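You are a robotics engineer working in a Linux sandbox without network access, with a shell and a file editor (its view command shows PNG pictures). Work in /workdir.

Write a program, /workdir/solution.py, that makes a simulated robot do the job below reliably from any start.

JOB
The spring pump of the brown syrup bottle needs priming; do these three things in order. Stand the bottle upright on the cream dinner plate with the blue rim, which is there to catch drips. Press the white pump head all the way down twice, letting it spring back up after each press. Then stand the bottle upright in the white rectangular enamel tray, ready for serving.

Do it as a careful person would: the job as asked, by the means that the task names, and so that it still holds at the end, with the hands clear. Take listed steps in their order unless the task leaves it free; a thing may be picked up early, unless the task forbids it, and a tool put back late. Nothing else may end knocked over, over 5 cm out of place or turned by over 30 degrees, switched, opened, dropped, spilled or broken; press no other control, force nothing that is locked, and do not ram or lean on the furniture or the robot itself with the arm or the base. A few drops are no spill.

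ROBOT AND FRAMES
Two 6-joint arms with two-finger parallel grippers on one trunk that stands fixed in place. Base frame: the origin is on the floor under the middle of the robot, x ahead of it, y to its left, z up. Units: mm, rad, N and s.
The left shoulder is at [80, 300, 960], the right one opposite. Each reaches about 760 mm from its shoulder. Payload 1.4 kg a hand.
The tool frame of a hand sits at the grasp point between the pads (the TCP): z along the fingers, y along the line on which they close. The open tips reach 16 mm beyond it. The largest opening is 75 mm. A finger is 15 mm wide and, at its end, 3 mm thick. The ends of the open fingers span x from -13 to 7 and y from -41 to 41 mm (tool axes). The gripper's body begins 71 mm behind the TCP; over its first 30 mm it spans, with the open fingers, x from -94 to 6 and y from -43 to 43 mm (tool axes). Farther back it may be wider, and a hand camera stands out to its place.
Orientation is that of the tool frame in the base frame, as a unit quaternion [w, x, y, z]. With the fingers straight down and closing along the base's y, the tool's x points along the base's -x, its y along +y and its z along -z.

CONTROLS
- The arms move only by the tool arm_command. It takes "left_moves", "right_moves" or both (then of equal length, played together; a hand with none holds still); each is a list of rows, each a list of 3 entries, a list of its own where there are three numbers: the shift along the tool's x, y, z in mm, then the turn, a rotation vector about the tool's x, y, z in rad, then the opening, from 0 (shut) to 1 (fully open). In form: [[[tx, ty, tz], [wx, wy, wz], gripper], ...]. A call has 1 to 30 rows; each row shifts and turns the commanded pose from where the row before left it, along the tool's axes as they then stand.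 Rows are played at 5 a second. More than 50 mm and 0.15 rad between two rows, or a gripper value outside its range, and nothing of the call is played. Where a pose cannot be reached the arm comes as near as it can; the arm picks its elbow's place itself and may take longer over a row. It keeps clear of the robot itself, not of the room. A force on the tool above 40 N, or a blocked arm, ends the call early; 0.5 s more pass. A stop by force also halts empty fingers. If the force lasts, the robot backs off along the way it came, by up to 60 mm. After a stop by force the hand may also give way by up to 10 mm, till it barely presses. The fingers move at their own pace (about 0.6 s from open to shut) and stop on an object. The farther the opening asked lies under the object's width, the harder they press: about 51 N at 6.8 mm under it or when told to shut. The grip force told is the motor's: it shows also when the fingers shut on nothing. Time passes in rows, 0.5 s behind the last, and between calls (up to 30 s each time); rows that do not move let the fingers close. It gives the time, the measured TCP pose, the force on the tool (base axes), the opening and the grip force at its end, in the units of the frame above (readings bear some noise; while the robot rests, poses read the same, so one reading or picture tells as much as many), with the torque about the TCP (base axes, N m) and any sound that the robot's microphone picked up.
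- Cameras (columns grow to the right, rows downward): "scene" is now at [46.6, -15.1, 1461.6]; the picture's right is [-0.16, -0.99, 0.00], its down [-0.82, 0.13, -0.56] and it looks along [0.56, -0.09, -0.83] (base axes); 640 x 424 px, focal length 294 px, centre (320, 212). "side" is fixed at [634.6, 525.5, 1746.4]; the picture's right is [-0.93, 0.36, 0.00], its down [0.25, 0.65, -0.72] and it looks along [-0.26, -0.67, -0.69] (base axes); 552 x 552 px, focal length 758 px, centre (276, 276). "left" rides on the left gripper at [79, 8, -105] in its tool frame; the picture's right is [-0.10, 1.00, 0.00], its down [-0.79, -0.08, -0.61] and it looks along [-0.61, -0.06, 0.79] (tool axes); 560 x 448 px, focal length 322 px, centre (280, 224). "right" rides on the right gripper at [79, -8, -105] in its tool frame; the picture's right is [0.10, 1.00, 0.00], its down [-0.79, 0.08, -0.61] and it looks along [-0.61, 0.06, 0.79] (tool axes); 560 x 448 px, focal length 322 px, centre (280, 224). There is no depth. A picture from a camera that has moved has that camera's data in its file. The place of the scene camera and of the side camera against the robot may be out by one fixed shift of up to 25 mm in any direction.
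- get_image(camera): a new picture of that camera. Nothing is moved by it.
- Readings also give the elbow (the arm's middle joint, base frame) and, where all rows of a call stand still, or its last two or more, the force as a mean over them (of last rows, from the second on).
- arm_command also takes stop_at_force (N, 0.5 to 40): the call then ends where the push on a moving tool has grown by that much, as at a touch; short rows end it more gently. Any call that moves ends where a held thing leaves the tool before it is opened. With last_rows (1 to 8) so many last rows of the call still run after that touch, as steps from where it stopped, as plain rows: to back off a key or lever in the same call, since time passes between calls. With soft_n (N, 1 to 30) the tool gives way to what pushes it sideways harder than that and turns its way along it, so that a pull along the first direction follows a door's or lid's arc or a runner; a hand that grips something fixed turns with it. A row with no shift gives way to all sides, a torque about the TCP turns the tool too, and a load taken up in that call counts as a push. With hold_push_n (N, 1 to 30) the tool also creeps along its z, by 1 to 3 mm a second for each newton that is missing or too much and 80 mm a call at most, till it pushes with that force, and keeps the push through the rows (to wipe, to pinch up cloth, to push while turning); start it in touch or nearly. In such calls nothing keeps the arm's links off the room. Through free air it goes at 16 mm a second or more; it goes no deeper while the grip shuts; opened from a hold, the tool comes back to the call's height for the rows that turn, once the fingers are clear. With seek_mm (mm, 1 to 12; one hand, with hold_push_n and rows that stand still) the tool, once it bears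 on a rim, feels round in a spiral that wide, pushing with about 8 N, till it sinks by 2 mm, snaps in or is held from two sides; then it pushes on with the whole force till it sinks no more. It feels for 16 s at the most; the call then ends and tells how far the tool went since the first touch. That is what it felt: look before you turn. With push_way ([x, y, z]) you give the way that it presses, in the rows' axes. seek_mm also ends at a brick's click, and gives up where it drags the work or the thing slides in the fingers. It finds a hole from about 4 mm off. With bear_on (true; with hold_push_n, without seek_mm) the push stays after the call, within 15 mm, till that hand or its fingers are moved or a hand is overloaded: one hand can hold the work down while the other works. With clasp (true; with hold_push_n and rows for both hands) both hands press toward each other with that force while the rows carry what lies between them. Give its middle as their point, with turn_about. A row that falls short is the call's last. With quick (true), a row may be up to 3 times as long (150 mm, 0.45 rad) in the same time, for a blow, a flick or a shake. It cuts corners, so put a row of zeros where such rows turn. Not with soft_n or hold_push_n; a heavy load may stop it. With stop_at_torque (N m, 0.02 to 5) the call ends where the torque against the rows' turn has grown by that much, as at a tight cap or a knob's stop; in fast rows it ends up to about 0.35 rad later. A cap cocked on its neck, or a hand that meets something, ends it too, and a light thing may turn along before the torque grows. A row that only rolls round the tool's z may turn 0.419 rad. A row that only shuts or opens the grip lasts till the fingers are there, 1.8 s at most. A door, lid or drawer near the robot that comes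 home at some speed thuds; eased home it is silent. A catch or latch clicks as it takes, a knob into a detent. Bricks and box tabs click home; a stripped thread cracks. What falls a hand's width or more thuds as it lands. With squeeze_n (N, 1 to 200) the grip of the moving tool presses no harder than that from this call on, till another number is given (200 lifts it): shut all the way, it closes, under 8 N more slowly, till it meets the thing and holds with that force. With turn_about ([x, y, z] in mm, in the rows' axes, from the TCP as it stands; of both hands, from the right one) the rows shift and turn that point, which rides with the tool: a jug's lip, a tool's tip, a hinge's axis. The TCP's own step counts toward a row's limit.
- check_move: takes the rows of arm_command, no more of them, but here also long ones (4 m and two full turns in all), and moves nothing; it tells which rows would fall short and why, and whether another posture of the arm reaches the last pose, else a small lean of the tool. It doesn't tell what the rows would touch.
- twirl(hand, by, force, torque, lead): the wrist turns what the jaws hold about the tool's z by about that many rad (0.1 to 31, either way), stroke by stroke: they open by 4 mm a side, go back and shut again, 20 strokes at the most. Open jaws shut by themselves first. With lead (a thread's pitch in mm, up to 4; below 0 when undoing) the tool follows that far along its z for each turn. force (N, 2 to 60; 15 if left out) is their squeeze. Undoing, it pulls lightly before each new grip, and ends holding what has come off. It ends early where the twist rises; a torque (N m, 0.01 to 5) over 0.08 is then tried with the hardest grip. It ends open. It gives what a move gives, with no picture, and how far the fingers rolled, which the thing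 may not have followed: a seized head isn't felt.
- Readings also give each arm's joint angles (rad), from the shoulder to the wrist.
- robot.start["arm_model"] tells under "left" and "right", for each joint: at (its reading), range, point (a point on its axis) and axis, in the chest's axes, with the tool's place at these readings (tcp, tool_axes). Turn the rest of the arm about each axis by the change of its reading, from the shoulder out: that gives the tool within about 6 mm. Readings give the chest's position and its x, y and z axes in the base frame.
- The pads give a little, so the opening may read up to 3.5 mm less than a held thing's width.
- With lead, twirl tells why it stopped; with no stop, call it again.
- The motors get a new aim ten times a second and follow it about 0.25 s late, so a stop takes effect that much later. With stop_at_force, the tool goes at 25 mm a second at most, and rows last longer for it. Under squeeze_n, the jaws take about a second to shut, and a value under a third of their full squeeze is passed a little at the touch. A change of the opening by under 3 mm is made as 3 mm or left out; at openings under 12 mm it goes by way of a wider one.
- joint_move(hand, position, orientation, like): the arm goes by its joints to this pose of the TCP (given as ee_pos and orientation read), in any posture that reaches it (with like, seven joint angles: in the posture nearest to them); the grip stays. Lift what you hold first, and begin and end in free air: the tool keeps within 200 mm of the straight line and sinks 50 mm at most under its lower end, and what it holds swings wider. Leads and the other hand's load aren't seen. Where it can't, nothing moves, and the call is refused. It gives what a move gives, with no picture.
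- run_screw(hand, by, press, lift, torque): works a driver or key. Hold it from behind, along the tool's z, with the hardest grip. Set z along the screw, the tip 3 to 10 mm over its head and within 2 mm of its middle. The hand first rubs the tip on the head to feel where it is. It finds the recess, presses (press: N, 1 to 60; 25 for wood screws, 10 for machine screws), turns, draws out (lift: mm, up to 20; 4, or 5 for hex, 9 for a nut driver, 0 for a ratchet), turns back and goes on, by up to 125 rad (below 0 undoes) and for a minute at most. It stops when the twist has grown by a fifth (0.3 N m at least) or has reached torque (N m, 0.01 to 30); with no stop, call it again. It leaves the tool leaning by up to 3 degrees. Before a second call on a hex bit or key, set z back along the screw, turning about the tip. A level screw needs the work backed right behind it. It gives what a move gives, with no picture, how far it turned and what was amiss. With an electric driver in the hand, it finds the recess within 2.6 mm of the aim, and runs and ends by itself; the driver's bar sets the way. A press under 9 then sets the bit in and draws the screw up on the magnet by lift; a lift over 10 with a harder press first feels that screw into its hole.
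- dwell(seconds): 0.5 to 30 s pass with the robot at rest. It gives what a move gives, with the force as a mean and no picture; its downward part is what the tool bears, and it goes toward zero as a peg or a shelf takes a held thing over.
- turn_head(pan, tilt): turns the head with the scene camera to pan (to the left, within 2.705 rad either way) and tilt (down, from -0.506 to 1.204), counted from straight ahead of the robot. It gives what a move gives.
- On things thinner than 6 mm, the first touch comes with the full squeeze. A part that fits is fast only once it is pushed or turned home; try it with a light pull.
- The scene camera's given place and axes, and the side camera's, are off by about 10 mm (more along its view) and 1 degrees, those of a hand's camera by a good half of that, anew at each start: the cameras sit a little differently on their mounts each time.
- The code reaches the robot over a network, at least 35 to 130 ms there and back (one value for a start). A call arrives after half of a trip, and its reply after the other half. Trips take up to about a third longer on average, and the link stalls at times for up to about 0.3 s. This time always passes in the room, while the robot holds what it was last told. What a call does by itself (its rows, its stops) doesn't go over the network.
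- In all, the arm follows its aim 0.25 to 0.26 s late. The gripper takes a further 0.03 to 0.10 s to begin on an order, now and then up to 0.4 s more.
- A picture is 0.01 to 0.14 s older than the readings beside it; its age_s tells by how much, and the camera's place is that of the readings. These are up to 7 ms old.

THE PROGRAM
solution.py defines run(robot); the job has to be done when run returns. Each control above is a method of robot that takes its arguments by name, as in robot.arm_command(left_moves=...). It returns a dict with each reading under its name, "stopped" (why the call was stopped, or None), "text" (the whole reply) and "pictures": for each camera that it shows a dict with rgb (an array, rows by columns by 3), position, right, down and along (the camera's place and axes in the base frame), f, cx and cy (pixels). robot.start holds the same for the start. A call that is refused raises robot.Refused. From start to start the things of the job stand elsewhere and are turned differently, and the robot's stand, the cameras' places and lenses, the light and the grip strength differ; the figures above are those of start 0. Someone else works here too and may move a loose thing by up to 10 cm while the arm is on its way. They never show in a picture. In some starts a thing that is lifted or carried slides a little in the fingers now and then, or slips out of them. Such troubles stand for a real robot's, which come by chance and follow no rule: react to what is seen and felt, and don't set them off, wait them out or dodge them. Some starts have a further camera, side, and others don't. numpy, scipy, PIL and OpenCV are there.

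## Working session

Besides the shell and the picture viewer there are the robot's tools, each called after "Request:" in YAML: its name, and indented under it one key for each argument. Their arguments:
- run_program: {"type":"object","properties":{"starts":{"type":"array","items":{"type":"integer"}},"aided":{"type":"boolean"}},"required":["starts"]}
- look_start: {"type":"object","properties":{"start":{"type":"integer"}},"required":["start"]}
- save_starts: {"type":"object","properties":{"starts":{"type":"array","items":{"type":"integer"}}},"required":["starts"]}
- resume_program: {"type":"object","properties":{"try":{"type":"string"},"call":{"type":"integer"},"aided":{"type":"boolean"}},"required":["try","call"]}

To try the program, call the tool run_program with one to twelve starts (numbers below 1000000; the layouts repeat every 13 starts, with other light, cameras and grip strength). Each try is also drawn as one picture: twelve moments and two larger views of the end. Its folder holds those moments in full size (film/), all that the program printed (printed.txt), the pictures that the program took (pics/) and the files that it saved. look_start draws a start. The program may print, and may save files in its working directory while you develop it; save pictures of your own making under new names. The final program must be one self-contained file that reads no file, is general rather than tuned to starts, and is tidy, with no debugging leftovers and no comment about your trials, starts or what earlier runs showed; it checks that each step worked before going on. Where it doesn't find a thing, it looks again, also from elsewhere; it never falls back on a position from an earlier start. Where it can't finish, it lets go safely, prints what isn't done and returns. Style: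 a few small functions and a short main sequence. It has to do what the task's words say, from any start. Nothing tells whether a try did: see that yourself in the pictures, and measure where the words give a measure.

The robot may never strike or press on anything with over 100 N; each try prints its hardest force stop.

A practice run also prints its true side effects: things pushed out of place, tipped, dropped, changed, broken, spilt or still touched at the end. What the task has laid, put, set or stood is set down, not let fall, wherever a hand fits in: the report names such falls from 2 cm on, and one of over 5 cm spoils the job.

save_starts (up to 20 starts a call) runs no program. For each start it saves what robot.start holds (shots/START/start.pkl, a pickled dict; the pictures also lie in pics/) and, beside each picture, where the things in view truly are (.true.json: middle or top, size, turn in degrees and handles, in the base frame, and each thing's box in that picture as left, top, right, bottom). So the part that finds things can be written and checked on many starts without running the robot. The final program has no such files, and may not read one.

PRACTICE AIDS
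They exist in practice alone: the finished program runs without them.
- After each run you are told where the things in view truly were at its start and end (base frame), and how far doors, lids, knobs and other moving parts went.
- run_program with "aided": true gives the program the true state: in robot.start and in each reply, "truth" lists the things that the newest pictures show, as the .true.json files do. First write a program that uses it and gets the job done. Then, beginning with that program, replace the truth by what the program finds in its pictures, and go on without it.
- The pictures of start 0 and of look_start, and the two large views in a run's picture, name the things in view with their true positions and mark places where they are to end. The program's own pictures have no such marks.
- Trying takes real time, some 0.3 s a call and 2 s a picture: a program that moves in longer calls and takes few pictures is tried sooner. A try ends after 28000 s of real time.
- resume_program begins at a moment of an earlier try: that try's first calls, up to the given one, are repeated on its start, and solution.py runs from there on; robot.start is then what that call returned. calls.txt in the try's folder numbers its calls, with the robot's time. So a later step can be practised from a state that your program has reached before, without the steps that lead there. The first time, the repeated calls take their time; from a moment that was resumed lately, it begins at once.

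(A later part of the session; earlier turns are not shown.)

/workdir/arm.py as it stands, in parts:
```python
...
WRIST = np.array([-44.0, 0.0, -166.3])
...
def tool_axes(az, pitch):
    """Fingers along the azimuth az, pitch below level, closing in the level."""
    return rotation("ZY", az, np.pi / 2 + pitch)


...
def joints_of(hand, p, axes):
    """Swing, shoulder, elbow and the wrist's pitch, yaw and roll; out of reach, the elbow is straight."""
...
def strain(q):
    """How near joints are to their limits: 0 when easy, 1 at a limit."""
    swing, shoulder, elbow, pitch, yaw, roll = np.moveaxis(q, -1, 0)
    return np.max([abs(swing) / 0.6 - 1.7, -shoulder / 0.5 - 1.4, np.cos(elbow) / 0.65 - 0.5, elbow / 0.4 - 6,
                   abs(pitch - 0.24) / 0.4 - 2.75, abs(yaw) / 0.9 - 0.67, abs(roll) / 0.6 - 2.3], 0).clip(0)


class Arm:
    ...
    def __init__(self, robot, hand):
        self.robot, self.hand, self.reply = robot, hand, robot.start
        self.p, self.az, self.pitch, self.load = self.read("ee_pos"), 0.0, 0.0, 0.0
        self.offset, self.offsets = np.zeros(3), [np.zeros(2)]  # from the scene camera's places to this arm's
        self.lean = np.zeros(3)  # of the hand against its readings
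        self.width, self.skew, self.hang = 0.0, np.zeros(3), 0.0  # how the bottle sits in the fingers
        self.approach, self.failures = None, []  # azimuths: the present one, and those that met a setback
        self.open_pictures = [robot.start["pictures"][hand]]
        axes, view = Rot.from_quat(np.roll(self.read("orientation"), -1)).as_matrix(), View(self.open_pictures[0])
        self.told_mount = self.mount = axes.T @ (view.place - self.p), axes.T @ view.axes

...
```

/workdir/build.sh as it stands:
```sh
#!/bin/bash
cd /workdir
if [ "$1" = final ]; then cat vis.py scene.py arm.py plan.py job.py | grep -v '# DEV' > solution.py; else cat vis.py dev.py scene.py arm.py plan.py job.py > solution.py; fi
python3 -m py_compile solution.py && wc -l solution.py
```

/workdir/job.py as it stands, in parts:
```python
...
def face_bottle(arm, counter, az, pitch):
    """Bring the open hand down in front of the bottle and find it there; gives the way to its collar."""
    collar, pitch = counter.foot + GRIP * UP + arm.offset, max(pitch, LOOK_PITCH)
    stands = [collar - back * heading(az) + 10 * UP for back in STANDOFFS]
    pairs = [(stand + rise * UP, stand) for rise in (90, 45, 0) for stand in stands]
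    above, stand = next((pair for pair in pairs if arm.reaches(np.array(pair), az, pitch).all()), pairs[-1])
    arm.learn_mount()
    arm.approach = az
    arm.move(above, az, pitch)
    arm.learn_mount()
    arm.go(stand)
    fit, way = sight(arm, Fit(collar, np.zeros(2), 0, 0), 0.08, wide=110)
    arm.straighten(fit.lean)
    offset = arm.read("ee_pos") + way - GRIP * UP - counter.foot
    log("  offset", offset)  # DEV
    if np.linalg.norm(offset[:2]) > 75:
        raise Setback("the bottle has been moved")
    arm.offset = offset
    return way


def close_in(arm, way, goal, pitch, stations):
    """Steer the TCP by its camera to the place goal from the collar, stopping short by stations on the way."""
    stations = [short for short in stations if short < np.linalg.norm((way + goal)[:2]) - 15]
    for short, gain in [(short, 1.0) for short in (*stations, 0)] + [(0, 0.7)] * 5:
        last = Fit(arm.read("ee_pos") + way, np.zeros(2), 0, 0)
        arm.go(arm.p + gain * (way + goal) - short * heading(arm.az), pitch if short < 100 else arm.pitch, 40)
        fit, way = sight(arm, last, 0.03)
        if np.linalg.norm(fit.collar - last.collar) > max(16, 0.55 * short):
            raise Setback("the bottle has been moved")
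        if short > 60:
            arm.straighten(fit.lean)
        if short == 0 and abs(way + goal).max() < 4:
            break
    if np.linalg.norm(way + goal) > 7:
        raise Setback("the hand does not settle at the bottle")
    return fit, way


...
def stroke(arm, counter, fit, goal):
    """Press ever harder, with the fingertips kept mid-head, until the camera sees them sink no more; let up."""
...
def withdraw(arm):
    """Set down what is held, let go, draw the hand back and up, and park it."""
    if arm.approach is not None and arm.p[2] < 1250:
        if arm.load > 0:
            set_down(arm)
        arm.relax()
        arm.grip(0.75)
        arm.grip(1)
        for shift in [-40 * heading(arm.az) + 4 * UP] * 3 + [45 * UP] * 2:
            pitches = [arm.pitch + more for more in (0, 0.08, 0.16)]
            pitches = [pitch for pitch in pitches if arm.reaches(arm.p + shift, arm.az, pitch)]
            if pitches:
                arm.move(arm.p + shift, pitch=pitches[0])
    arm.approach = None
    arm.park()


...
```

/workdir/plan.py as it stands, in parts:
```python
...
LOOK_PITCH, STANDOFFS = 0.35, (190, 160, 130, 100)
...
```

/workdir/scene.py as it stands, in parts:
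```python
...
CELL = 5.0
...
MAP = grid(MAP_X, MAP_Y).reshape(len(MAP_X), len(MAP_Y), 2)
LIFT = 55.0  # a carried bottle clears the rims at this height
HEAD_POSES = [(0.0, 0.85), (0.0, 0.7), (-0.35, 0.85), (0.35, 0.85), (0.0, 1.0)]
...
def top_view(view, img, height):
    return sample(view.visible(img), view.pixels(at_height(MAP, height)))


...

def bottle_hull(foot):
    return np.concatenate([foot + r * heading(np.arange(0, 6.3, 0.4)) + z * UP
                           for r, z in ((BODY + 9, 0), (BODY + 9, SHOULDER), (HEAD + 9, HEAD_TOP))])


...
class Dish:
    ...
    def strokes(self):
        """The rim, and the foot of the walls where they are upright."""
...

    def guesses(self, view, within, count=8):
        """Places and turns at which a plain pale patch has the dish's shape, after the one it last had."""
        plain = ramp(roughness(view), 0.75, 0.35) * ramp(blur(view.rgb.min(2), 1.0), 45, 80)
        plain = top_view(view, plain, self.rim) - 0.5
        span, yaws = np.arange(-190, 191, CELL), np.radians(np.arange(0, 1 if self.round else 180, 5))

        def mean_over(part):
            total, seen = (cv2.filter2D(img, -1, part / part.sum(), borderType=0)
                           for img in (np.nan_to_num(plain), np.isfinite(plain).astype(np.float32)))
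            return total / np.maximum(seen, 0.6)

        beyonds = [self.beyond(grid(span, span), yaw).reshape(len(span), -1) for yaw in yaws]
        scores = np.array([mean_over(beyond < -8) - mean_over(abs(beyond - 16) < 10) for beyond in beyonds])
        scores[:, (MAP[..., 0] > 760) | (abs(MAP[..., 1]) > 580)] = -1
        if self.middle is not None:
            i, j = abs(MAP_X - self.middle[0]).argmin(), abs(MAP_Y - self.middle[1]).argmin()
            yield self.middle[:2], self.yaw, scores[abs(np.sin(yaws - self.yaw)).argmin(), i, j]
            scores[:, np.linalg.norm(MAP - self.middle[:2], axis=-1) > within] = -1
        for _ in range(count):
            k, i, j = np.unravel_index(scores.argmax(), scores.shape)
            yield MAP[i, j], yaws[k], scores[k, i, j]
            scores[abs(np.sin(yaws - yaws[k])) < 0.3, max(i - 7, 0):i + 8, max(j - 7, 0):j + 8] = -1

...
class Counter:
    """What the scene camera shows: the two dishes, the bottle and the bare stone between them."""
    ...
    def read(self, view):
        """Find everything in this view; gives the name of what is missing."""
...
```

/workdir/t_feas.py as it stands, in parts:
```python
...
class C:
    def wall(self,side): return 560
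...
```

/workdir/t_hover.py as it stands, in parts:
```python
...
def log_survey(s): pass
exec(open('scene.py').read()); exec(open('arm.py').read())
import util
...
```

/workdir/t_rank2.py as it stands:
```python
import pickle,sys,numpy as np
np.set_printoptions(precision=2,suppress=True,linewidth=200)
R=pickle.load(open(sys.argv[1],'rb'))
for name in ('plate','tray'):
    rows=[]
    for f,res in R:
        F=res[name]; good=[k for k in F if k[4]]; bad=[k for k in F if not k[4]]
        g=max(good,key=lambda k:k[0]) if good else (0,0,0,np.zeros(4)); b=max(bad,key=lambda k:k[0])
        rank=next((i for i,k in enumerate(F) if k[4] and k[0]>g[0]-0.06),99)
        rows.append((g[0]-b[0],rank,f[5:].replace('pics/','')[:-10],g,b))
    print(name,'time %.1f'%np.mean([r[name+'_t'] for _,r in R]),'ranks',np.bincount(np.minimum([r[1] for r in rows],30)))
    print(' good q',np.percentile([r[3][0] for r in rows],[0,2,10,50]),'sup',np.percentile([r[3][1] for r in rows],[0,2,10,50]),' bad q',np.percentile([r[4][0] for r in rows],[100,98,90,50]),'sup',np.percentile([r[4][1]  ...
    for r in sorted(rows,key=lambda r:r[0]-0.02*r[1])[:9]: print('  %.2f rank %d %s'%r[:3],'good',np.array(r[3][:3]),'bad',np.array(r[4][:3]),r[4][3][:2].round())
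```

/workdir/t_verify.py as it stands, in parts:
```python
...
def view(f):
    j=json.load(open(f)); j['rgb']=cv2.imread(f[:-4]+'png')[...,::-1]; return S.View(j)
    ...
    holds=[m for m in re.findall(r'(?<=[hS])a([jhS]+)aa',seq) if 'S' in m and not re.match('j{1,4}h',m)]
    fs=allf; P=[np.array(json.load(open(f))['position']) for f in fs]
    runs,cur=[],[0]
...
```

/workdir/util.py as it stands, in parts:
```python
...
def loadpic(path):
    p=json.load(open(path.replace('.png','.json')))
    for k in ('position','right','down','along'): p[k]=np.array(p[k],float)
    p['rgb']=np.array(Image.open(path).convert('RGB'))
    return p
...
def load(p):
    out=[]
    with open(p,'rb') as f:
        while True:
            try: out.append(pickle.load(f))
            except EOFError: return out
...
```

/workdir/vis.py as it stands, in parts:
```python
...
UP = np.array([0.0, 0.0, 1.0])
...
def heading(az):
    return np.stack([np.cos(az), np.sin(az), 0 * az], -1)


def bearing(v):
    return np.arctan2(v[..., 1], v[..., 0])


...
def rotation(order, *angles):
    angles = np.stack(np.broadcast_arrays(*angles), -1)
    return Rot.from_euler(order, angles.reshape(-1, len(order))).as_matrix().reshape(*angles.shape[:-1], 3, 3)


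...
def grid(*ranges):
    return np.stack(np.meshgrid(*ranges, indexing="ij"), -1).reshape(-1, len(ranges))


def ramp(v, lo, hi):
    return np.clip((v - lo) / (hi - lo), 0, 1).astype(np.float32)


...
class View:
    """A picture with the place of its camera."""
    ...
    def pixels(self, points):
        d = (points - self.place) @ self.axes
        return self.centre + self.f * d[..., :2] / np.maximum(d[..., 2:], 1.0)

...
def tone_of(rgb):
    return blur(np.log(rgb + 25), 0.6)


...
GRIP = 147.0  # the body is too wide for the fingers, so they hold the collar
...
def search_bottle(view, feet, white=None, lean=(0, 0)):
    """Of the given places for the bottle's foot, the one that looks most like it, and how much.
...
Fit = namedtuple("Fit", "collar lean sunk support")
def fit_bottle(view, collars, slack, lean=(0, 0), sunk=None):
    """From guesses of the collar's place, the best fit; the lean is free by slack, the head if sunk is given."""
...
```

```bash
cd /workdir && python3 - <<'E'
s=open('scene.py').read()
s=s.replace('''def bottle_hull(foot):''','''def straight_edges(view, height):
    """For each direction in YAWS, how clear a straight edge runs that way near each place of the map."""
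    slope = np.nan_to_num(np.stack(np.gradient(top_view(view, tone_of(view.rgb).mean(2), height)), -1))
    near, edges = grid(*[np.arange(-5, 6)] * 2).reshape(11, 11, 2), []
    for along, across in rotation("Z", YAWS)[:, :2, :2].swapaxes(1, 2):
        line = ramp(abs(near @ across), 1, 0) * (abs(near @ along) < 4.6)
        steps = slope @ across
        mean, square = (cv2.filter2D(img, -1, line / line.sum()) for img in (steps, steps ** 2))
        strength = np.maximum(abs(mean) - 0.5 * np.sqrt(abs(square - mean ** 2)), 0)
        edges.append(cv2.dilate(strength / (strength + 0.05), np.ones((3, 3))))
    return edges


def bottle_hull(foot):''')
s=s.replace('''LIFT = 55.0''','''YAWS = np.radians(np.arange(0, 180, 5))
LIFT = 55.0''')
s=s.replace('''    def guesses(self, view, within, count=8):
        """Places and turns at which a plain pale patch has the dish's shape, after the one it last had."""''','''    def rim_score(self, edges, yaw):
        """For each place of the dish's middle, how well edges follow its rim."""
        rim = [stroke for stroke in self.strokes() @ rotation("Z", yaw).T if not stroke[0, 2]]
        return np.mean([np.roll(edges[abs(np.sin(YAWS - bearing(stroke[-1] - stroke[0]))).argmin()],
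                                -np.round(stroke.mean(0)[:2] / CELL).astype(int), (0, 1)) for stroke in rim], 0)

    def guesses(self, view, within, count=8):
        """Places and turns at which a plain pale patch has the dish's shape and rim, after the one it last had."""''')
s=s.replace("np.radians(np.arange(0, 1 if self.round else 180, 5))","YAWS[:1] if self.round else YAWS")
s=s.replace('''        scores[:, (MAP[..., 0] > 760) | (abs(MAP[..., 1]) > 580)] = -1
''','''        edges = straight_edges(view, self.rim)
        ranks = scores + RIMW * np.array([self.rim_score(edges, yaw) for yaw in yaws])
        ranks[:, (MAP[..., 0] > 760) | (abs(MAP[..., 1]) > 580)] = -1
''')
s=s.replace("            scores[:, np.linalg.norm(MAP - self.middle[:2], axis=-1) > within] = -1","            ranks[:, np.linalg.norm(MAP - self.middle[:2], axis=-1) > within] = -1")
s=s.replace("np.unravel_index(scores.argmax(), scores.shape)","np.unravel_index(ranks.argmax(), ranks.shape)")
s=s.replace("            scores[abs(np.sin(yaws - yaws[k])) < 0.3,","            ranks[abs(np.sin(yaws - yaws[k])) < 0.3,")
open('scene.py','w').write(s)
t=open('t_rank.py').read()
t=t.replace("N=int(","RIMW=float(os.environ.get('W',1.5))\nN=int(")
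open('t_rank.py','w').write(t)
E
export OMP_NUM_THREADS=1 OPENBLAS_NUM_THREADS=1; time N=16 W=1.5 python3 t_rank.py rank1.pkl && python3 t_rank2.py rank1.pkl
```

```text
146
plate time 0.6 ranks [145   0   0   0   0   0   0   0   0   0   0   1]
 good q [0.55 1.   1.16 1.29] sup [0.47 0.72 0.8  0.85]  bad q [0.89 0.84 0.79 0.72] sup [0.56 0.52 0.49 0.42]
  -0.11 rank 11 018_start2/430 good [0.55 0.47 0.13] bad [0.66 0.34 0.54] [245. 184.]
  0.13 rank 0 019_start2/309 good [0.93 0.66 0.44] bad [0.79 0.51 0.48] [489. 528.]
  0.18 rank 0 020_start28/405 good [0.93 0.7  0.38] bad [0.75 0.46 0.48] [485. 563.]
  0.25 rank 0 021_start28/365 good [1.03 0.79 0.4 ] bad [0.78 0.46 0.54] [484. 563.]
  0.31 rank 0 022_start54/364 good [1.01 0.73 0.47] bad [0.69 0.4  0.48] [438. 384.]
  0.35 rank 0 026_start119/329 good [1.02 0.74 0.45] bad [0.66 0.33 0.56] [605.  60.]
  0.36 rank 0 023_start6/312 good [1.13 0.8  0.55] bad [0.78 0.41 0.62] [628. -43.]
  0.36 rank 0 026_start121/342 good [1.22 0.86 0.59] bad [0.86 0.47 0.65] [617. -40.]
  0.37 rank 0 021_start42/259 good [1.17 0.82 0.57] bad [0.8  0.47 0.54] [486. 369.]
tray time 1.2 ranks [139   1   1   1   0   2   0   0   0   0   1   0   0   0   0   0   0   0   0   0   0   0   0   0   0   0   0   0   0   0   1]
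 good q [0.   0.88 0.96 1.07] sup [0.   0.61 0.64 0.7 ]  bad q [0.93 0.86 0.82 0.76] sup [0.64 0.6  0.56 0.41]
  -0.82 rank 99 022_start49/247 good [0 0 0] bad [0.82 0.41 0.68] [282. 267.]
  0.17 rank 10 026_start114/367 good [0.89 0.64 0.41] bad [0.72 0.35 0.61] [631. 111.]
  0.15 rank 5 022_start50/320 good [0.88 0.63 0.4 ] bad [0.72 0.42 0.5 ] [416. 153.]
  0.16 rank 5 020_start37/407 good [0.9  0.65 0.42] bad [0.74 0.43 0.52] [397. 167.]
  0.13 rank 3 018_start10/335 good [0.86 0.6  0.44] bad [0.73 0.36 0.62] [272. 262.]
  0.15 rank 2 025_start101/415 good [0.88 0.61 0.45] bad [0.74 0.38 0.59] [606. 104.]
  0.17 rank 0 022_start49/004 good [1.   0.7  0.49] bad [0.83 0.42 0.69] [282. 274.]
  0.17 rank 0 021_start11/382 good [0.91 0.63 0.46] bad [0.74 0.44 0.5 ] [431. 182.]
  0.18 rank 0 020_start26/315 good [0.97 0.66 0.51] bad [0.79 0.6  0.31] [425.  92.]
real	3m10.875s
user	5m40.380s
sys	0m2.276s
```

```bash
cd /workdir && python3 - <<'E'
import cv2,numpy as np
cv2.imwrite('m1.png',np.hstack([cv2.resize(cv2.imread(f)[80:290,130:500],None,fx=1.7,fy=1.7,interpolation=cv2.INTER_CUBIC) for f in ('runs/018_start2/pics/430_scene.png','runs/022_start49/pics/247_scene.png')]))
E
grep -B4 SURVEY runs/022_start49/log.txt | tail -5 | cut -c1-200;  grep -B4 SURVEY runs/018_start2/log.txt | tail -5 | cut -c1-200
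```

```text
    221 r t 177.4 p [ 330. -300. 1310.] az 0 pi 10 err [0.1 0.2 3.6] load 0.0 w 74.9   | true [529.0, 245.0, 981.0] tilt 0 yaw -131.0 pump -0.0
  bottle [545. 248. 900.] score 3.17 sup 0.81 lean [-0.2  0.3]
  dish plate [ 556.9 -331.2] k 1.001 yaw 0 sup 0.85 q 1.20
  dish tray [575.3 249.2] k 0.967 yaw 12 sup 0.63 q 0.81
SURVEY 222 foot [537.3 241.5 907. ] spout 140 plate [ 556.9 -331.2  905. ] tray [575.3 249.2 907. ] rel plate [-19.6 572.8] rel tray [-38.   -7.7]
  dish plate [ 597.4 -178.8] k 1.016 yaw -0 sup 0.61 q 0.72
  bottle [300. -72. 900.] score 2.22 sup 0.57 lean [-0.5  0.3]
  dish plate [ 599.1 -176.7] k 1.028 yaw -0 sup 0.64 q 0.76
  dish tray [485.9 444.5] k 1.020 yaw 96 sup 0.67 q 1.14
SURVEY 337 foot [288.8 -68.  900. ] spout 26 plate [ 599.1 -176.7  905. ] tray [485.9 444.5 907. ] rel plate [-310.4  108.7] rel tray [-197.1 -512.4]
```

View /workdir/m1.png

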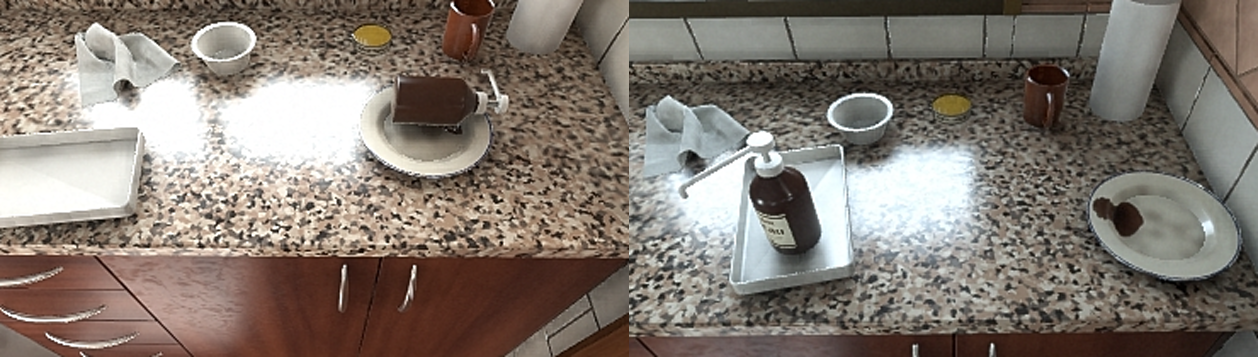

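```bash
cd /workdir && python3 - <<'E'
s=open('scene.py').read()
s=s.replace("RIMW * ","1.5 * ").replace("ranks[:, (MAP[..., 0] > 760) | (abs(MAP[..., 1]) > 580)] = -1","ranks[:, (abs(MAP - [555, 0]) > [205, 580]).any(-1)] = -1").replace("within, count=8)","within, count=10)")
open('scene.py','w').write(s)
E
cat > seq.py <<'E'
import sys,glob,os
for d in sys.argv[1:]:
    fs=[f for f in sorted(glob.glob(d+'/pics/*.png'),key=lambda f:int(os.path.basename(f).split('_')[0])) if not os.path.basename(f).startswith('000')]
    it=iter(fs); s=''
    for l in open(d+'/calls.txt'):
        w=l.split(); k={'joint_move':'j','arm_command':'A','turn_head':'t'}.get(w[3])
        if not k:
            f=os.path.basename(next(it)); k='[S%s@%s]'%(f[:3],w[0]) if 'scene' in f else f[4]
        if len(w)>4: k+='<%s:%s>'%(w[0],' '.join(w[4:])[:50])
        s+=k
    print(d,s)
E
python3 seq.py runs/026_start11[489] runs/026_start120
```

```text
runs/026_start114 jjt[S004@4]rjrjjrjjjrjrjrjrjrAjjjjjjjjjjjjjjjjjjjjjjjj[S054@48]jj[S057@51]jjjjjjjjjjjjAAjjjjjj[S081@72][S082@73]jjjrAjjrjjrjjrrjrjrjrjrjrjrjrjrjrjrjrjjjjjjrjrjrjrjrjrjrjrjrjrjrjrjjjjjjrjAAjjjjjj[S175@156][S176@157]jjjrjjrjjrjjrjrAjjjjjjjjjjjjjrjjjjjjjjjjrjjjjjjjjjjjjjjjjjjjjjjjjjjjjjjjjjjjjjjjjjjjjjjjjjjjjjjjAAjjjjjj[S290@262]jjjrjjrjjrjrjrjrAjjjjjjjjjjjjjjjjjjjjjjjjjjjjjjj[S342@311]jj[S345@314]jjjjjjjjjjjjAAjjjjjj[S367@335]
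runs/026_start118 jjt[S004@4]ljljjljjljjljjljlAjjjjjjjjjjjjjjjjjjjjjj[S051@45]jjjjjjjjjjjAAjjjjjj[S074@65]rjrjjrjrjjrjjrjrAjjjjjjjjjjjjjjjjjjjj[S117@103]jj[S120@106]jjjjjjjjjjjjAAjjjjjj[S144@127]jjjrjjrjjrjjrjrAjjjjjjjjjjjAAjjjjjj[S184@163]jjjrjjrjjrjrjrAjjjjjjjjjjjjj[S216@192]jjjjjjjjjjjjAAjjjjjj[S239@213][S240@214]jjjrAjjjrjjrjjrjrjrjrjrjrjrjrjrjrjrjrjrjrjjjjjjrjrjrjrjrjrjrjrjrjrjrjrjrjrjjjjjjrjAAjjjjj[S335@304][S336@305]jjjrjjrjjrjrjrAjjjjjjjjjjjjjjjjjjj[S373@340]jjjjjjjjjjjjAAjjjjjj[S395@361]jjjljjljjljljlAjjjjjjjjjjjjjjjjjjjjjjjjjjj[S440@404]jjjjjjjjjjjAAjjjjjj[S461@424]
runs/026_start119 jjt[S004@4]rjrjjrjjjrjjrjjrjrAjjjjjjjjjjjjjjjjjjj[S049@43]jj[S052@46]jjjjjjjjjjjjAAjjjjjj[S076@67][S077@68]jjjrrjAAjjjjAAjj[S097@85]jjjrAjjjrjjrjjrjrjrjrjrjrjrjrjrjrjrjrjrjjjjjjrjrjrjrjrjrjrjrjrjrjrjrjrjrjjjjjjrjAAjjjjj[S193@173][S194@174]jjjrjjrjjrjrjrAjjjjjjjjjjjjjjjjjj[S231@208]jj[S234@211]jjjjjjjjjjjAAjjjjjj[S255@231]ljljjljjjljjljjljl[S275@250]Ajjjjjjjjjjjjjjjjjjjjjjjjjj[S305@278]jj[S308@281]jjjjjjjjjjjAAjjjjjj[S329@301]
runs/026_start120 jjt[S004@4]rjrjjrjjrjjrjrjrAjjjjjjjjjjjjjjjjjrjjjjjjjjjjjjjjjj[S064@56]jjjjjjjjjjjjAAjjjjjj[S088@77][S089@78]jjjrAjjjrjrjjrjrjrjrjrjrjrjrjrjrjrjrjrjjjjjjrjrjrjrjrjrjrjrjrjrjrjrjrjrjjAAjjjjjj[S179@160][S180@161]jjjrjjrjjrjrjrjrAjjjjjjjjjjjjjjjjjjjjjjjjjjjjjjjj[S235@211]jj[S238@214]jj[S241@217]jjjjjjjjjjjjAAjjjjjj[S264@238]
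```

View /workdir/runs/026_start118/film.png

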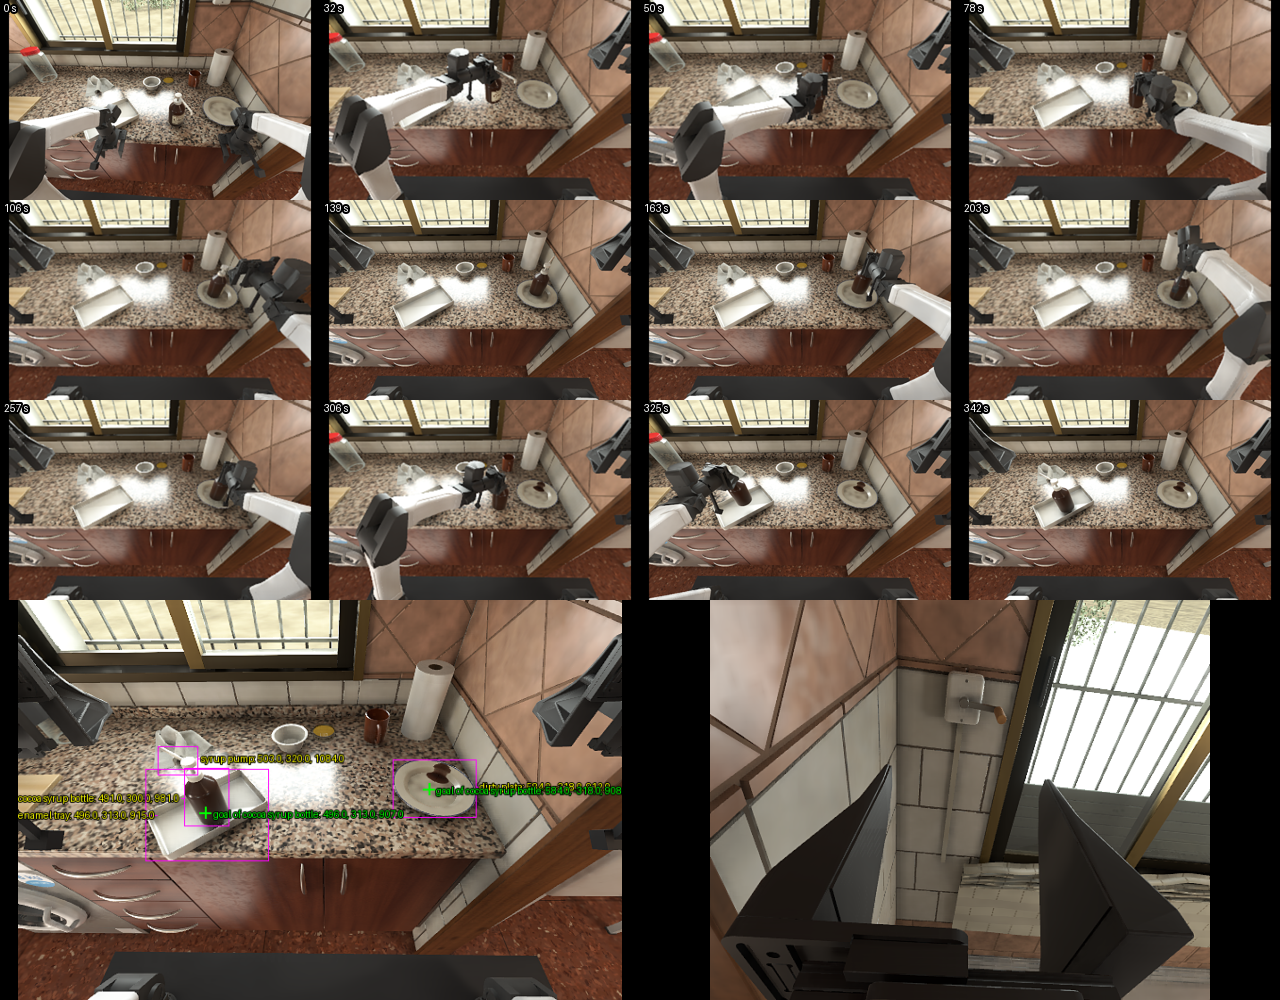

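```bash
cd /workdir && ls runs/026_start119/pics | grep png | sed -n 14,24p | tr '\n' ' '; ls runs/026_start119/film; sed -n 66,86p runs/026_start119/calls.txt | tr '\n' ';'; sed -n 140,165p runs/026_start118/calls.txt | tr '\n' ';'; python3 - <<'E'
import cv2,numpy as np,glob,os,json
def pics(d): return [f for f in sorted(glob.glob(d+'/pics/*.png'),key=lambda f:int(os.path.basename(f).split('_')[0]))]
rows=[]
for n,lo,hi in ((119,77,101),(118,144,184)):
    fs=[f for f in pics('runs/026_start%d'%n) if lo<=int(os.path.basename(f)[:3])<=hi]
    if n==118: fs=[fs[0]]+fs[-3:]
    t=[]
    for f in fs[:5]:
        print(f,json.load(open(f[:-3]+'json'))['position'])
        im=cv2.imread(f); im=im[50:300,300:560] if 'scene' in f else cv2.resize(im[::-1,::-1],(312,250),interpolation=cv2.INTER_AREA)
        im=np.ascontiguousarray(im); cv2.putText(im,'%d %s'%(n,os.path.basename(f)[:3]),(3,242),0,0.5,(0,255,255),1); t.append(im)
    rows.append(np.hstack(t))
W=max(r.shape[1] for r in rows)
cv2.imwrite('m1.png',np.vstack([np.pad(r,((0,0),(0,W-r.shape[1]),(0,0))) for r in rows]))
E
```

```text
052_scene.png 076_scene.png 077_scene.png 081_right.png 083_right.png 097_scene.png 101_right.png 107_right.png 110_right.png 114_right.png 116_right.png 00_0s.png
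01_20s.png
02_37s.png
03_57s.png
04_70s.png
05_94s.png
06_118s.png
07_141s.png
08_169s.png
09_198s.png
10_229s.png
11_249s.png
66 57.9 s joint_move;67 57.9 s get_image;68 59.6 s get_image;69 62.7 s joint_move;70 63.7 s joint_move;71 64.6 s joint_move;72 64.7 s get_image;73 66.2 s get_image;74 68.5 s joint_move;75 69.9 s arm_command;76 71.3 s arm_command;77 72.1 s joint_move;78 73.0 s joint_move;79 74.1 s joint_move;80 74.9 s joint_move;81 76.3 s arm_command;82 77.6 s arm_command;83 78.5 s joint_move;84 79.9 s joint_move;85 80.0 s get_image;86 82.9 s joint_move;140 119.3 s get_image;141 120.2 s joint_move;142 120.2 s get_image;143 121.9 s arm_command;144 122.7 s joint_move;145 123.4 s joint_move;146 124.2 s joint_move;147 125.0 s joint_move;148 125.7 s joint_move;149 126.5 s joint_move;150 127.2 s joint_move;151 128.0 s joint_move;152 128.8 s joint_move;153 129.4 s joint_move;154 130.3 s joint_move;155 132.3 s arm_command;156 133.7 s arm_command;157 134.5 s joint_move;158 135.4 s joint_move;159 136.2 s joint_move;160 137.1 s joint_move;161 138.0 s joint_move;162 139.0 s joint_move;163 139.1 s get_image;164 142.5 s joint_move;165 143.4 s joint_move;runs/026_start119/pics/077_scene.png [58.5, -0.0, 1473.6]
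runs/026_start119/pics/081_right.png [392.0, -417.4, 1042.8]
runs/026_start119/pics/083_right.png [391.9, -417.3, 1042.6]
runs/026_start119/pics/097_scene.png [58.5, -0.0, 1473.6]
runs/026_start119/pics/101_right.png [332.4, -356.6, 1055.3]
runs/026_start118/pics/144_scene.png [58.7, 0.1, 1474.0]
runs/026_start118/pics/158_right.png [448.1, -325.9, 999.5]
runs/026_start118/pics/160_right.png [472.3, -322.6, 996.6]
runs/026_start118/pics/184_scene.png [58.8, 0.1, 1474.0]
```

View /workdir/m1.png

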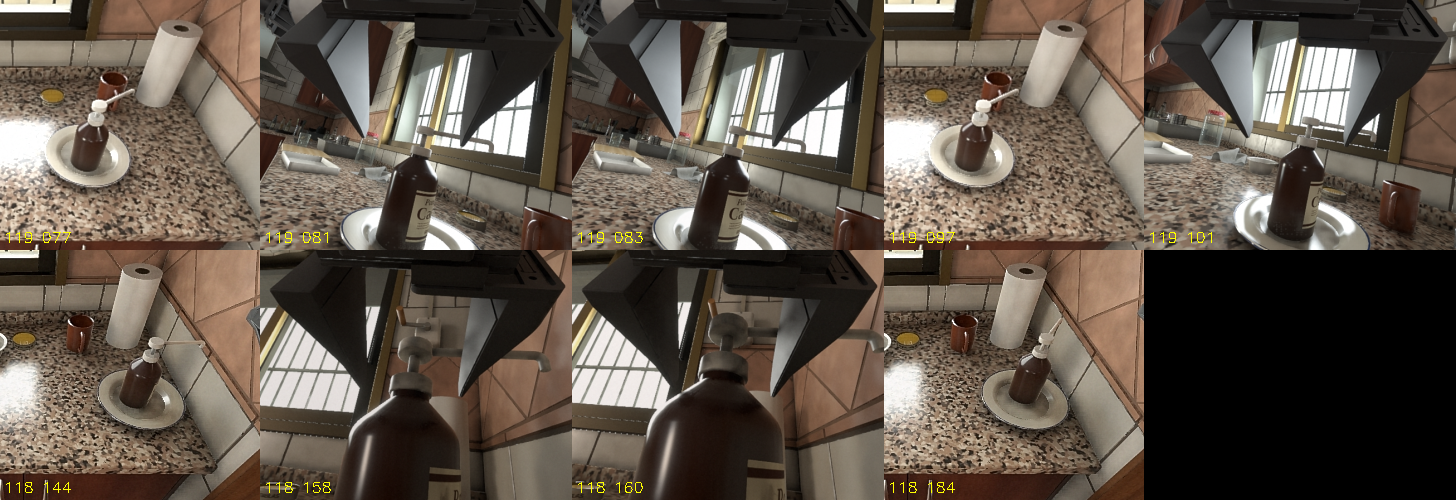

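View /workdir/runs/026_start119/film/04_70s.png

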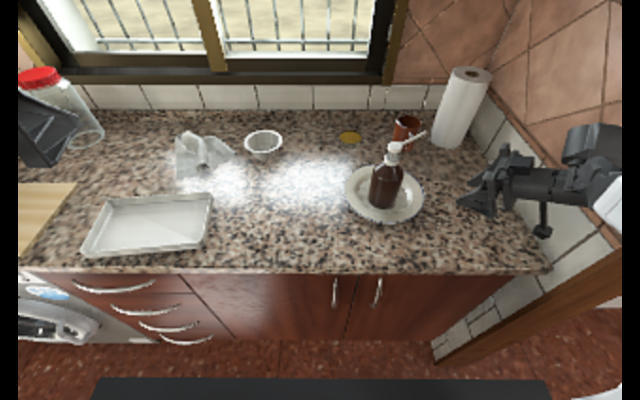

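```bash
cd /workdir && ./build.sh; for k in 081 083 101; do cat runs/026_start119/pics/${k}_right.json; echo; done; ls runs/026_start119/pics | grep side
```

```text
1155 solution.py
{"position": [392.0, -417.4, 1042.8], "right": [-0.7794, 0.5992, -0.1832], "down": [-0.2549, -0.0362, 0.9663], "along": [0.5723, 0.7998, 0.1809], "f": 322.3, "cx": 280.0, "cy": 224.0, "age_s": 0.041}
{"position": [391.9, -417.3, 1042.6], "right": [-0.7795, 0.5993, -0.1826], "down": [-0.2544, -0.0364, 0.9664], "along": [0.5725, 0.7998, 0.1808], "f": 322.3, "cx": 280.0, "cy": 224.0, "age_s": 0.024}
{"position": [332.4, -356.6, 1055.3], "right": [-0.6061, 0.7828, -0.1415], "down": [-0.1652, 0.0501, 0.985], "along": [0.7781, 0.6204, 0.099], "f": 322.3, "cx": 280.0, "cy": 224.0, "age_s": 0.023}
000_side.json
000_side.png
```

```bash
cd /workdir && python3 - <<'E'
for f in ('vis','scene','arm','plan'): exec(open(f+'.py').read())
from util import *
def log(*a): pass
keep=log_curve=log_survey=log
np.set_printoptions(precision=2,suppress=True)
c=Counter(None); print(c.read(View(loadpic('runs/026_start119/pics/077_scene.png'))),c.foot,'wall',c.wall(-1))
v=View(loadpic('runs/026_start119/pics/083_right.png'))
m=np.array([[0.10,1,0],[-0.79,0.08,-0.61],[-0.61,0.06,0.79]]).T
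axes=v.axes@m.T; tcp=v.place-axes@[79,-8,-105]; az=bearing(axes[:,2]); pitch=-np.arcsin(axes[2,2]); print('tcp',tcp,np.degrees([az,pitch]))
p=tcp
for s in [0*UP]+[-40*heading(az)+4*UP]*3+[45*UP]*2:
    p=p+s; A=tool_axes(az,pitch); q=joints_of('right',p,A); print(p.round(),'wrist',(p+A@WRIST).round(),'q',q,'strain %.2f'%strain(q))
E
```

```text
None [ 560.76 -174.04  905.  ] wall 555.0
tcp [ 467.43 -311.93 1065.41] [47.11 26.53]
[ 467. -312. 1065.] wrist [ 380. -407. 1179.] q [-0.32  0.07  1.45  0.93 -0.95 -0.78] strain 0.39
[ 440. -341. 1069.] wrist [ 352. -436. 1183.] q [-0.44  0.05  1.44  1.11 -1.02 -0.94] strain 0.46
[ 413. -371. 1073.] wrist [ 325. -465. 1187.] q [-0.56  0.06  1.38  1.34 -1.07 -1.16] strain 0.52
[ 386. -400. 1077.] wrist [ 298. -494. 1191.] q [-0.69  0.11  1.29  1.61 -1.1  -1.43] strain 0.68
[ 386. -400. 1122.] wrist [ 298. -494. 1236.] q [-0.69  0.16  1.05  1.81 -1.1  -1.43] strain 1.16
[ 386. -400. 1167.] wrist [ 298. -494. 1281.] q [-0.69  0.26  0.73  2.03 -1.1  -1.43] strain 1.73
```

Request:
run_program:
  starts: [115,118,119,114]
  aided: true

```text
start 115: the program ran to its end; ended at 280 s after 337 calls; force stops 0; side effects: none; picture: runs/027_start115/film.png
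truly, at the start (base frame, mm): cocoa syrup bottle middle [541.0, -45.0, 977.0], turned 65.0 degrees; dirty plate middle [689.0, -293.0, 912.0], turned 30.0 degrees; syrup pump middle [562.0, -55.0, 1080.0], slid to -0.0 (shut 0.0, open 16.0); enamel tray middle [592.0, 277.0, 915.0], turned 9.0 degrees; right window cupboard door middle [508.0, -304.0, 504.0], turned to 0.0 degrees (shut 0.0, open 88.0)
truly, at the end (base frame, mm): cocoa syrup bottle middle [576.0, 272.0, 981.0], turned 129.0 degrees; dirty plate middle [689.0, -293.0, 912.0], turned 30.0 degrees; syrup pump middle [594.0, 286.0, 1084.0], slid to -0.0 (shut 0.0, open 16.0); enamel tray middle [592.0, 277.0, 915.0], turned 9.0 degrees
truly, parts that move: syrup pump slides from 0 (shut) to 16 (open) mm: -0 at the start, -0 to 16 on the way, -0 at the end; right window cupboard door turns from 0 (shut) to 88 (open) degrees: 0 at the start, 0 to 0 on the way, 0 at the end; top kitchen drawer slides from 0 (shut) to 432 (open) mm: 0 at the start, 0 to 0 on the way, 0 at the end
The bottle is primed and stands in the tray.

start 118: the program ran to its end; ended at 280 s after 350 calls; force stops 0; side effects: none; picture: runs/027_start118/film.png
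truly, at the start (base frame, mm): cocoa syrup bottle middle [504.0, -47.0, 977.0], turned -62.0 degrees; dirty plate middle [584.0, -318.0, 912.0], turned 125.0 degrees; syrup pump middle [484.0, -58.0, 1080.0], slid to -0.0 (shut 0.0, open 16.0); enamel tray middle [496.0, 313.0, 915.0], turned -51.0 degrees; left window cupboard door middle [408.0, 239.0, 503.0], turned to 0.0 degrees (shut 0.0, open 100.0); right window cupboard door middle [408.0, -204.0, 504.0], turned to 0.0 degrees (shut 0.0, open 88.0)
truly, at the end (base frame, mm): cocoa syrup bottle middle [496.0, 302.0, 981.0], turned 113.0 degrees; dirty plate middle [584.0, -318.0, 912.0], turned 125.0 degrees; syrup pump middle [517.0, 311.0, 1084.0], slid to -0.0 (shut 0.0, open 16.0); enamel tray middle [496.0, 313.0, 915.0], turned -51.0 degrees
truly, parts that move: syrup pump slides from 0 (shut) to 16 (open) mm: -0 at the start, -0 to 16 on the way, -0 at the end; left window cupboard door turns from 0 (shut) to 100 (open) degrees: 0 at the start, 0 to 0 on the way, 0 at the end; right window cupboard door turns from 0 (shut) to 88 (open) degrees: 0 at the start, 0 to 0 on the way, 0 at the end
The bottle is primed and stands in the tray.

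start 119: the program ran to its end; ended at 236 s after 283 calls; force stops 0; side effects: none; picture: runs/027_start119/film.png
truly, at the start (base frame, mm): cocoa syrup bottle middle [501.0, 35.0, 977.0], turned 20.0 degrees; dirty plate middle [606.0, -176.0, 912.0], turned 163.0 degrees; syrup pump middle [509.0, 13.0, 1080.0], slid to -0.0 (shut 0.0, open 16.0); enamel tray middle [494.0, 437.0, 915.0], turned -83.0 degrees; right window cupboard door middle [408.0, -304.0, 504.0], turned to 0.0 degrees (shut 0.0, open 88.0); left window cupboard door middle [408.0, 139.0, 503.0], turned to 0.0 degrees (shut 0.0, open 100.0); top kitchen drawer middle [610.0, 573.0, 752.0], slid to 0.0 (shut 0.0, open 432.0)
truly, at the end (base frame, mm): cocoa syrup bottle middle [498.0, 438.0, 981.0], turned 151.0 degrees; dirty plate middle [606.0, -176.0, 912.0], turned 163.0 degrees; syrup pump middle [509.0, 458.0, 1084.0], slid to -0.0 (shut 0.0, open 16.0); enamel tray middle [494.0, 437.0, 915.0], turned -83.0 degrees
truly, parts that move: syrup pump slides from 0 (shut) to 16 (open) mm: -0 at the start, -0 to 16 on the way, -0 at the end; right window cupboard door turns from 0 (shut) to 88 (open) degrees: 0 at the start, 0 to 0 on the way, 0 at the end; left window cupboard door turns from 0 (shut) to 100 (open) degrees: 0 at the start, 0 to 0 on the way, 0 at the end; top kitchen drawer slides from 0 (shut) to 432 (open) mm: 0 at the start, 0 to 0 on the way, 0 at the end
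The bottle is primed and stands in the tray.

start 114: the program ran to its end; ended at 227 s after 259 calls; force stops 0; side effects: none; picture: runs/027_start114/film.png
truly, at the start (base frame, mm): cocoa syrup bottle middle [504.0, 22.0, 977.0], turned -137.0 degrees; dirty plate middle [542.0, -326.0, 912.0], turned -62.0 degrees; syrup pump middle [488.0, 39.0, 1080.0], slid to -0.0 (shut 0.0, open 16.0); enamel tray middle [572.0, 254.0, 915.0], turned 12.0 degrees; left window cupboard door middle [408.0, 239.0, 503.0], turned to 0.0 degrees (shut 0.0, open 100.0); right window cupboard door middle [408.0, -204.0, 504.0], turned to 0.0 degrees (shut 0.0, open 88.0)
truly, at the end (base frame, mm): cocoa syrup bottle middle [542.0, 252.0, 981.0], turned -136.0 degrees; dirty plate middle [542.0, -326.0, 912.0], turned -62.0 degrees; syrup pump middle [526.0, 269.0, 1084.0], slid to -0.0 (shut 0.0, open 16.0); enamel tray middle [572.0, 254.0, 915.0], turned 12.0 degrees
truly, parts that move: syrup pump slides from 0 (shut) to 16 (open) mm: -0 at the start, -0 to 16 on the way, -0 at the end; left window cupboard door turns from 0 (shut) to 100 (open) degrees: 0 at the start, 0 to 0 on the way, 0 at the end; right window cupboard door turns from 0 (shut) to 88 (open) degrees: 0 at the start, 0 to 0 on the way, 0 at the end
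Setback: the hand's camera does not make out the bottle.
The bottle is primed and stands in the tray.
```

```bash
cd /workdir && python3 sm.py 027; cat > solution.py <<'E'
def run(robot):
    s = robot.start
    print({k: s[k] for k in ("clock", "stopped", "right_ee_pos", "right_grip_width", "right_force")})
    robot.get_image(camera="right")
    r = robot.get_image(camera="scene")
    print([(t["centre"], t["tilt"], t["yaw"]) for t in r["truth"] if "bottle" in t["name"]], r["right_grip_width"])
E
```

```text
runs/027_start114 Cr14/60>-5(t76); P 1.3 right [45. 0.]; K1:15.4(true 16.0); !the hand's camera does not make out t; P 1.4 right [ 30. -45.]; K2:13.9(true 16.0); Cr0/-15>55(t79)
runs/027_start115 Cr14/40>20(t-66); SLIP@31 36.3>30.8; Cr14/20>20(t-66); P 2.8 right [20. 25.]; K1:14.9(true 16.0); K2:14.9(true 16.0); Cr14/20>60(t-66); Cl7/-75>-20(t59)
runs/027_start118 Cl14/-75>-10(t-79); Cr14/-5>5(t-81); P 1.6 right [37. 5.]; K1:14.3(true 16.0); K2:14.3(true 16.0); Cr14/0>50(t-72); Cl14/-85>-15(t61); SLIP@300 35.9>30.2
runs/027_start119 Cr14/10>30(t-82); P 1.2 right [30. 50.]; K1:15.2(true 16.0); K2:15.1(true 16.0); Cr14/25>70(t-77); Cl14/-70>0(t62)
```

Request:
resume_program:
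  try: "026_start118"
  call: 153
  aided: true

```text
start 118: the program crashed; ended at 130 s after 2 calls; force stops 0; side effects: cocoa syrup bottle was let fall 2 cm into its place; picture: runs/028_start118/film.png
truly, at the start (base frame, mm): cocoa syrup bottle middle [504.0, -47.0, 977.0], turned -62.0 degrees; dirty plate middle [584.0, -318.0, 912.0], turned 125.0 degrees; syrup pump middle [484.0, -58.0, 1080.0], slid to -0.0 (shut 0.0, open 16.0); enamel tray middle [496.0, 313.0, 915.0], turned -51.0 degrees; left window cupboard door middle [408.0, 239.0, 503.0], turned to 0.0 degrees (shut 0.0, open 100.0); right window cupboard door middle [408.0, -204.0, 504.0], turned to 0.0 degrees (shut 0.0, open 88.0)
truly, at the end (base frame, mm): cocoa syrup bottle middle [607.0, -324.0, 982.0], turned 53.0 degrees; dirty plate middle [584.0, -318.0, 912.0], turned 125.0 degrees; syrup pump middle [625.0, -338.0, 1085.0], slid to -0.0 (shut 0.0, open 16.0); enamel tray middle [496.0, 313.0, 915.0], turned -51.0 degrees; kitchen roll middle [880.0, -340.0, 1015.0], turned -90.0 degrees; dirty mug middle [821.0, -180.0, 948.0], turned 180.0 degrees; shutter crank middle [912.0, -217.0, 1425.0], turned to 2614.7 degrees (shut 0.0, open 3600.0)
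truly, parts that move: syrup pump slides from 0 (shut) to 16 (open) mm: -0 at the start, -0 to -0 on the way, -0 at the end; left window cupboard door turns from 0 (shut) to 100 (open) degrees: 0 at the start, 0 to 0 on the way, 0 at the end; right window cupboard door turns from 0 (shut) to 88 (open) degrees: 0 at the start, 0 to 0 on the way, 0 at the end; shutter crank turns from 0 (shut) to 3600 (open) degrees: 2614.7 at the start, 2614.7 to 2614.7 on the way, 2614.7 at the end
{'clock': 129.4, 'stopped': 'stopped (right hand): the held thing left the tool; the commanded pose is now the measured one', 'right_ee_pos': [601.5, -304.1, 1149.7], 'right_grip_width': 0.0, 'right_force': [-1.6, -0.1, 0.2]}
Traceback (most recent call last):
  File "solution.py", line 6, in run
    print([(t["centre"], t["tilt"], t["yaw"]) for t in r["truth"] if "bottle" in t["name"]], r["right_grip_width"])
                                                                                             ~^^^^^^^^^^^^^^^^^^^^
KeyError: 'right_grip_width'
```

```bash
cd /workdir && python3 - <<'E'
s=open('arm.py').read()
s=s.replace('''        self.approach, self.failures = None, []  # azimuths: the present one, and those that met a setback
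''','''        self.approach, self.failures = None, []  # azimuths: the present one, and those that met a setback
        self.gap = 0.0  # how far the hand is still short of its goal at the bottle
''')
open('arm.py','w').write(s)
s=open('job.py').read()
s=s.replace('''    arm.approach = az
''','''    arm.approach, arm.gap = az, (collar - stand) @ heading(az)
''')
s=s.replace('''        last = Fit(arm.read("ee_pos") + way, np.zeros(2), 0, 0)
''','''        last, arm.gap = Fit(arm.read("ee_pos") + way, np.zeros(2), 0, 0), short
''')
s=s.replace('''    """Set down what is held, let go, draw the hand back and up, and park it."""''','''    """Set down what is held, let go, draw the hand back no farther than it came from, raise it and park it."""''')
s=s.replace('''        for shift in [-40 * heading(arm.az) + 4 * UP] * 3 + [45 * UP] * 2:
''','''        backs = [-40 * heading(arm.az) + 4 * UP for back in (40, 80, 120) if arm.gap + back < STANDOFFS[0] - 1]
        for shift in backs + [45 * UP] * 2:
''')
open('job.py','w').write(s)
E
./build.sh final; awk 'length>120' solution.py | wc -l; grep -n "gap" solution.py; grep -B3 -A3 SETBACK runs/027_start114/log.txt | cut -c1-170; python3 - <<'E'
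for f in ('vis','scene','arm','plan','job'): exec(open(f+'.py').read())
from util import *
def log(*a): pass
keep=log_curve=log_survey=log
np.set_printoptions(precision=2,suppress=True)
v=View(loadpic('runs/026_start119/pics/083_right.png'))
collar=np.array([590,-178,1052.])
offsets = grid(np.arange(-110, 111, 6.0), np.arange(-110, 111, 3.5), np.arange(-45, 46, 3.0))
foot,sc=search_bottle(v,collar-GRIP*UP+offsets@rotation("Z",0.85).T,90); print(foot,sc,v.pixels(foot+GRIP*UP))
ray=foot+GRIP*UP-v.place
for k in (0.8,0.87,0.93,1,1.08,1.16):
    f=fit_bottle(v,[v.place+k*ray],0.08); print(k,f.collar,np.degrees(f.lean),'%.2f'%f.support)
E
```

```text
1086 solution.py
0
567:        self.gap = 0.0  # how far the hand is still short of its goal at the bottle
827:    arm.approach, arm.gap = az, (collar - stand) @ heading(az)
844:        last, arm.gap = Fit(arm.read("ee_pos") + way, np.zeros(2), 0, 0), short
1028:        backs = [-40 * heading(arm.az) + 4 * UP for back in (40, 80, 120) if arm.gap + back < STANDOFFS[0] - 1]
    121 r t 106.8 p [ 540.6 -336.3 1121.8] az 0 pi 45 err [-0.7 -0.7  4.7] load 0.0 w 0.0   | true [545.0, -338.0, 982.0] tilt 0 yaw 155.0 pump -0.0
  sight 122 [  5.8  -4.7 -70.9] jump [-0.8 -1.6 -6. ] lean [2.2 1.5] sunk -0.0 sup 0.40 (first 0.40) | true [545.0, -338.0, 982.0] tilt 0 yaw 155.0 pump -0.0
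  sight 123 [  6.9  -5.  -71.5] jump [ 0.4 -1.5 -6.6] lean [2.6 1.4] sunk -0.0 sup 0.39 (first 0.39) | true [545.0, -338.0, 982.0] tilt 0 yaw 155.0 pump -0.0
SETBACK the hand's camera does not make out the bottle
    124 r t 109.1 p [ 540.6 -336.3 1126.5] az 0 pi 45 err [-0.8 -0.9  1.7] load 0.0 w 0.0   | true [545.0, -338.0, 982.0] tilt 0 yaw 155.0 pump -0.0
    125 r t 111.5 p [ 540.6 -336.3 1126.5] az 0 pi 45 err [-0.8 -1.3  2.8] load 0.0 w 56.8   | true [545.0, -338.0, 982.0] tilt 0 yaw 155.0 pump -0.0
    126 r t 112.9 p [ 540.6 -336.3 1126.5] az 0 pi 45 err [-0.8 -1.3  2.8] load 0.0 w 74.6   | true [545.0, -338.0, 982.0] tilt 0 yaw 155.0 pump -0.0
[ 584.55 -175.87  908.  ] 3.3414786 [271.33 175.19]
0.8 [ 546.5  -236.52 1055.33] [ 7.24 -3.77] 0.44
0.87 [ 587.56 -173.36 1055.6 ] [ 5.6  -0.64] 0.65
0.93 [ 587.82 -172.88 1055.51] [ 5.32 -0.46] 0.67
1 [ 587.56 -173.34 1055.36] [ 5.17 -0.21] 0.67
1.08 [ 588.98 -170.64 1055.45] [4.67 0.18] 0.68
1.16 [ 610.29 -148.   1058.22] [ 7.94 -3.57] 0.57
```

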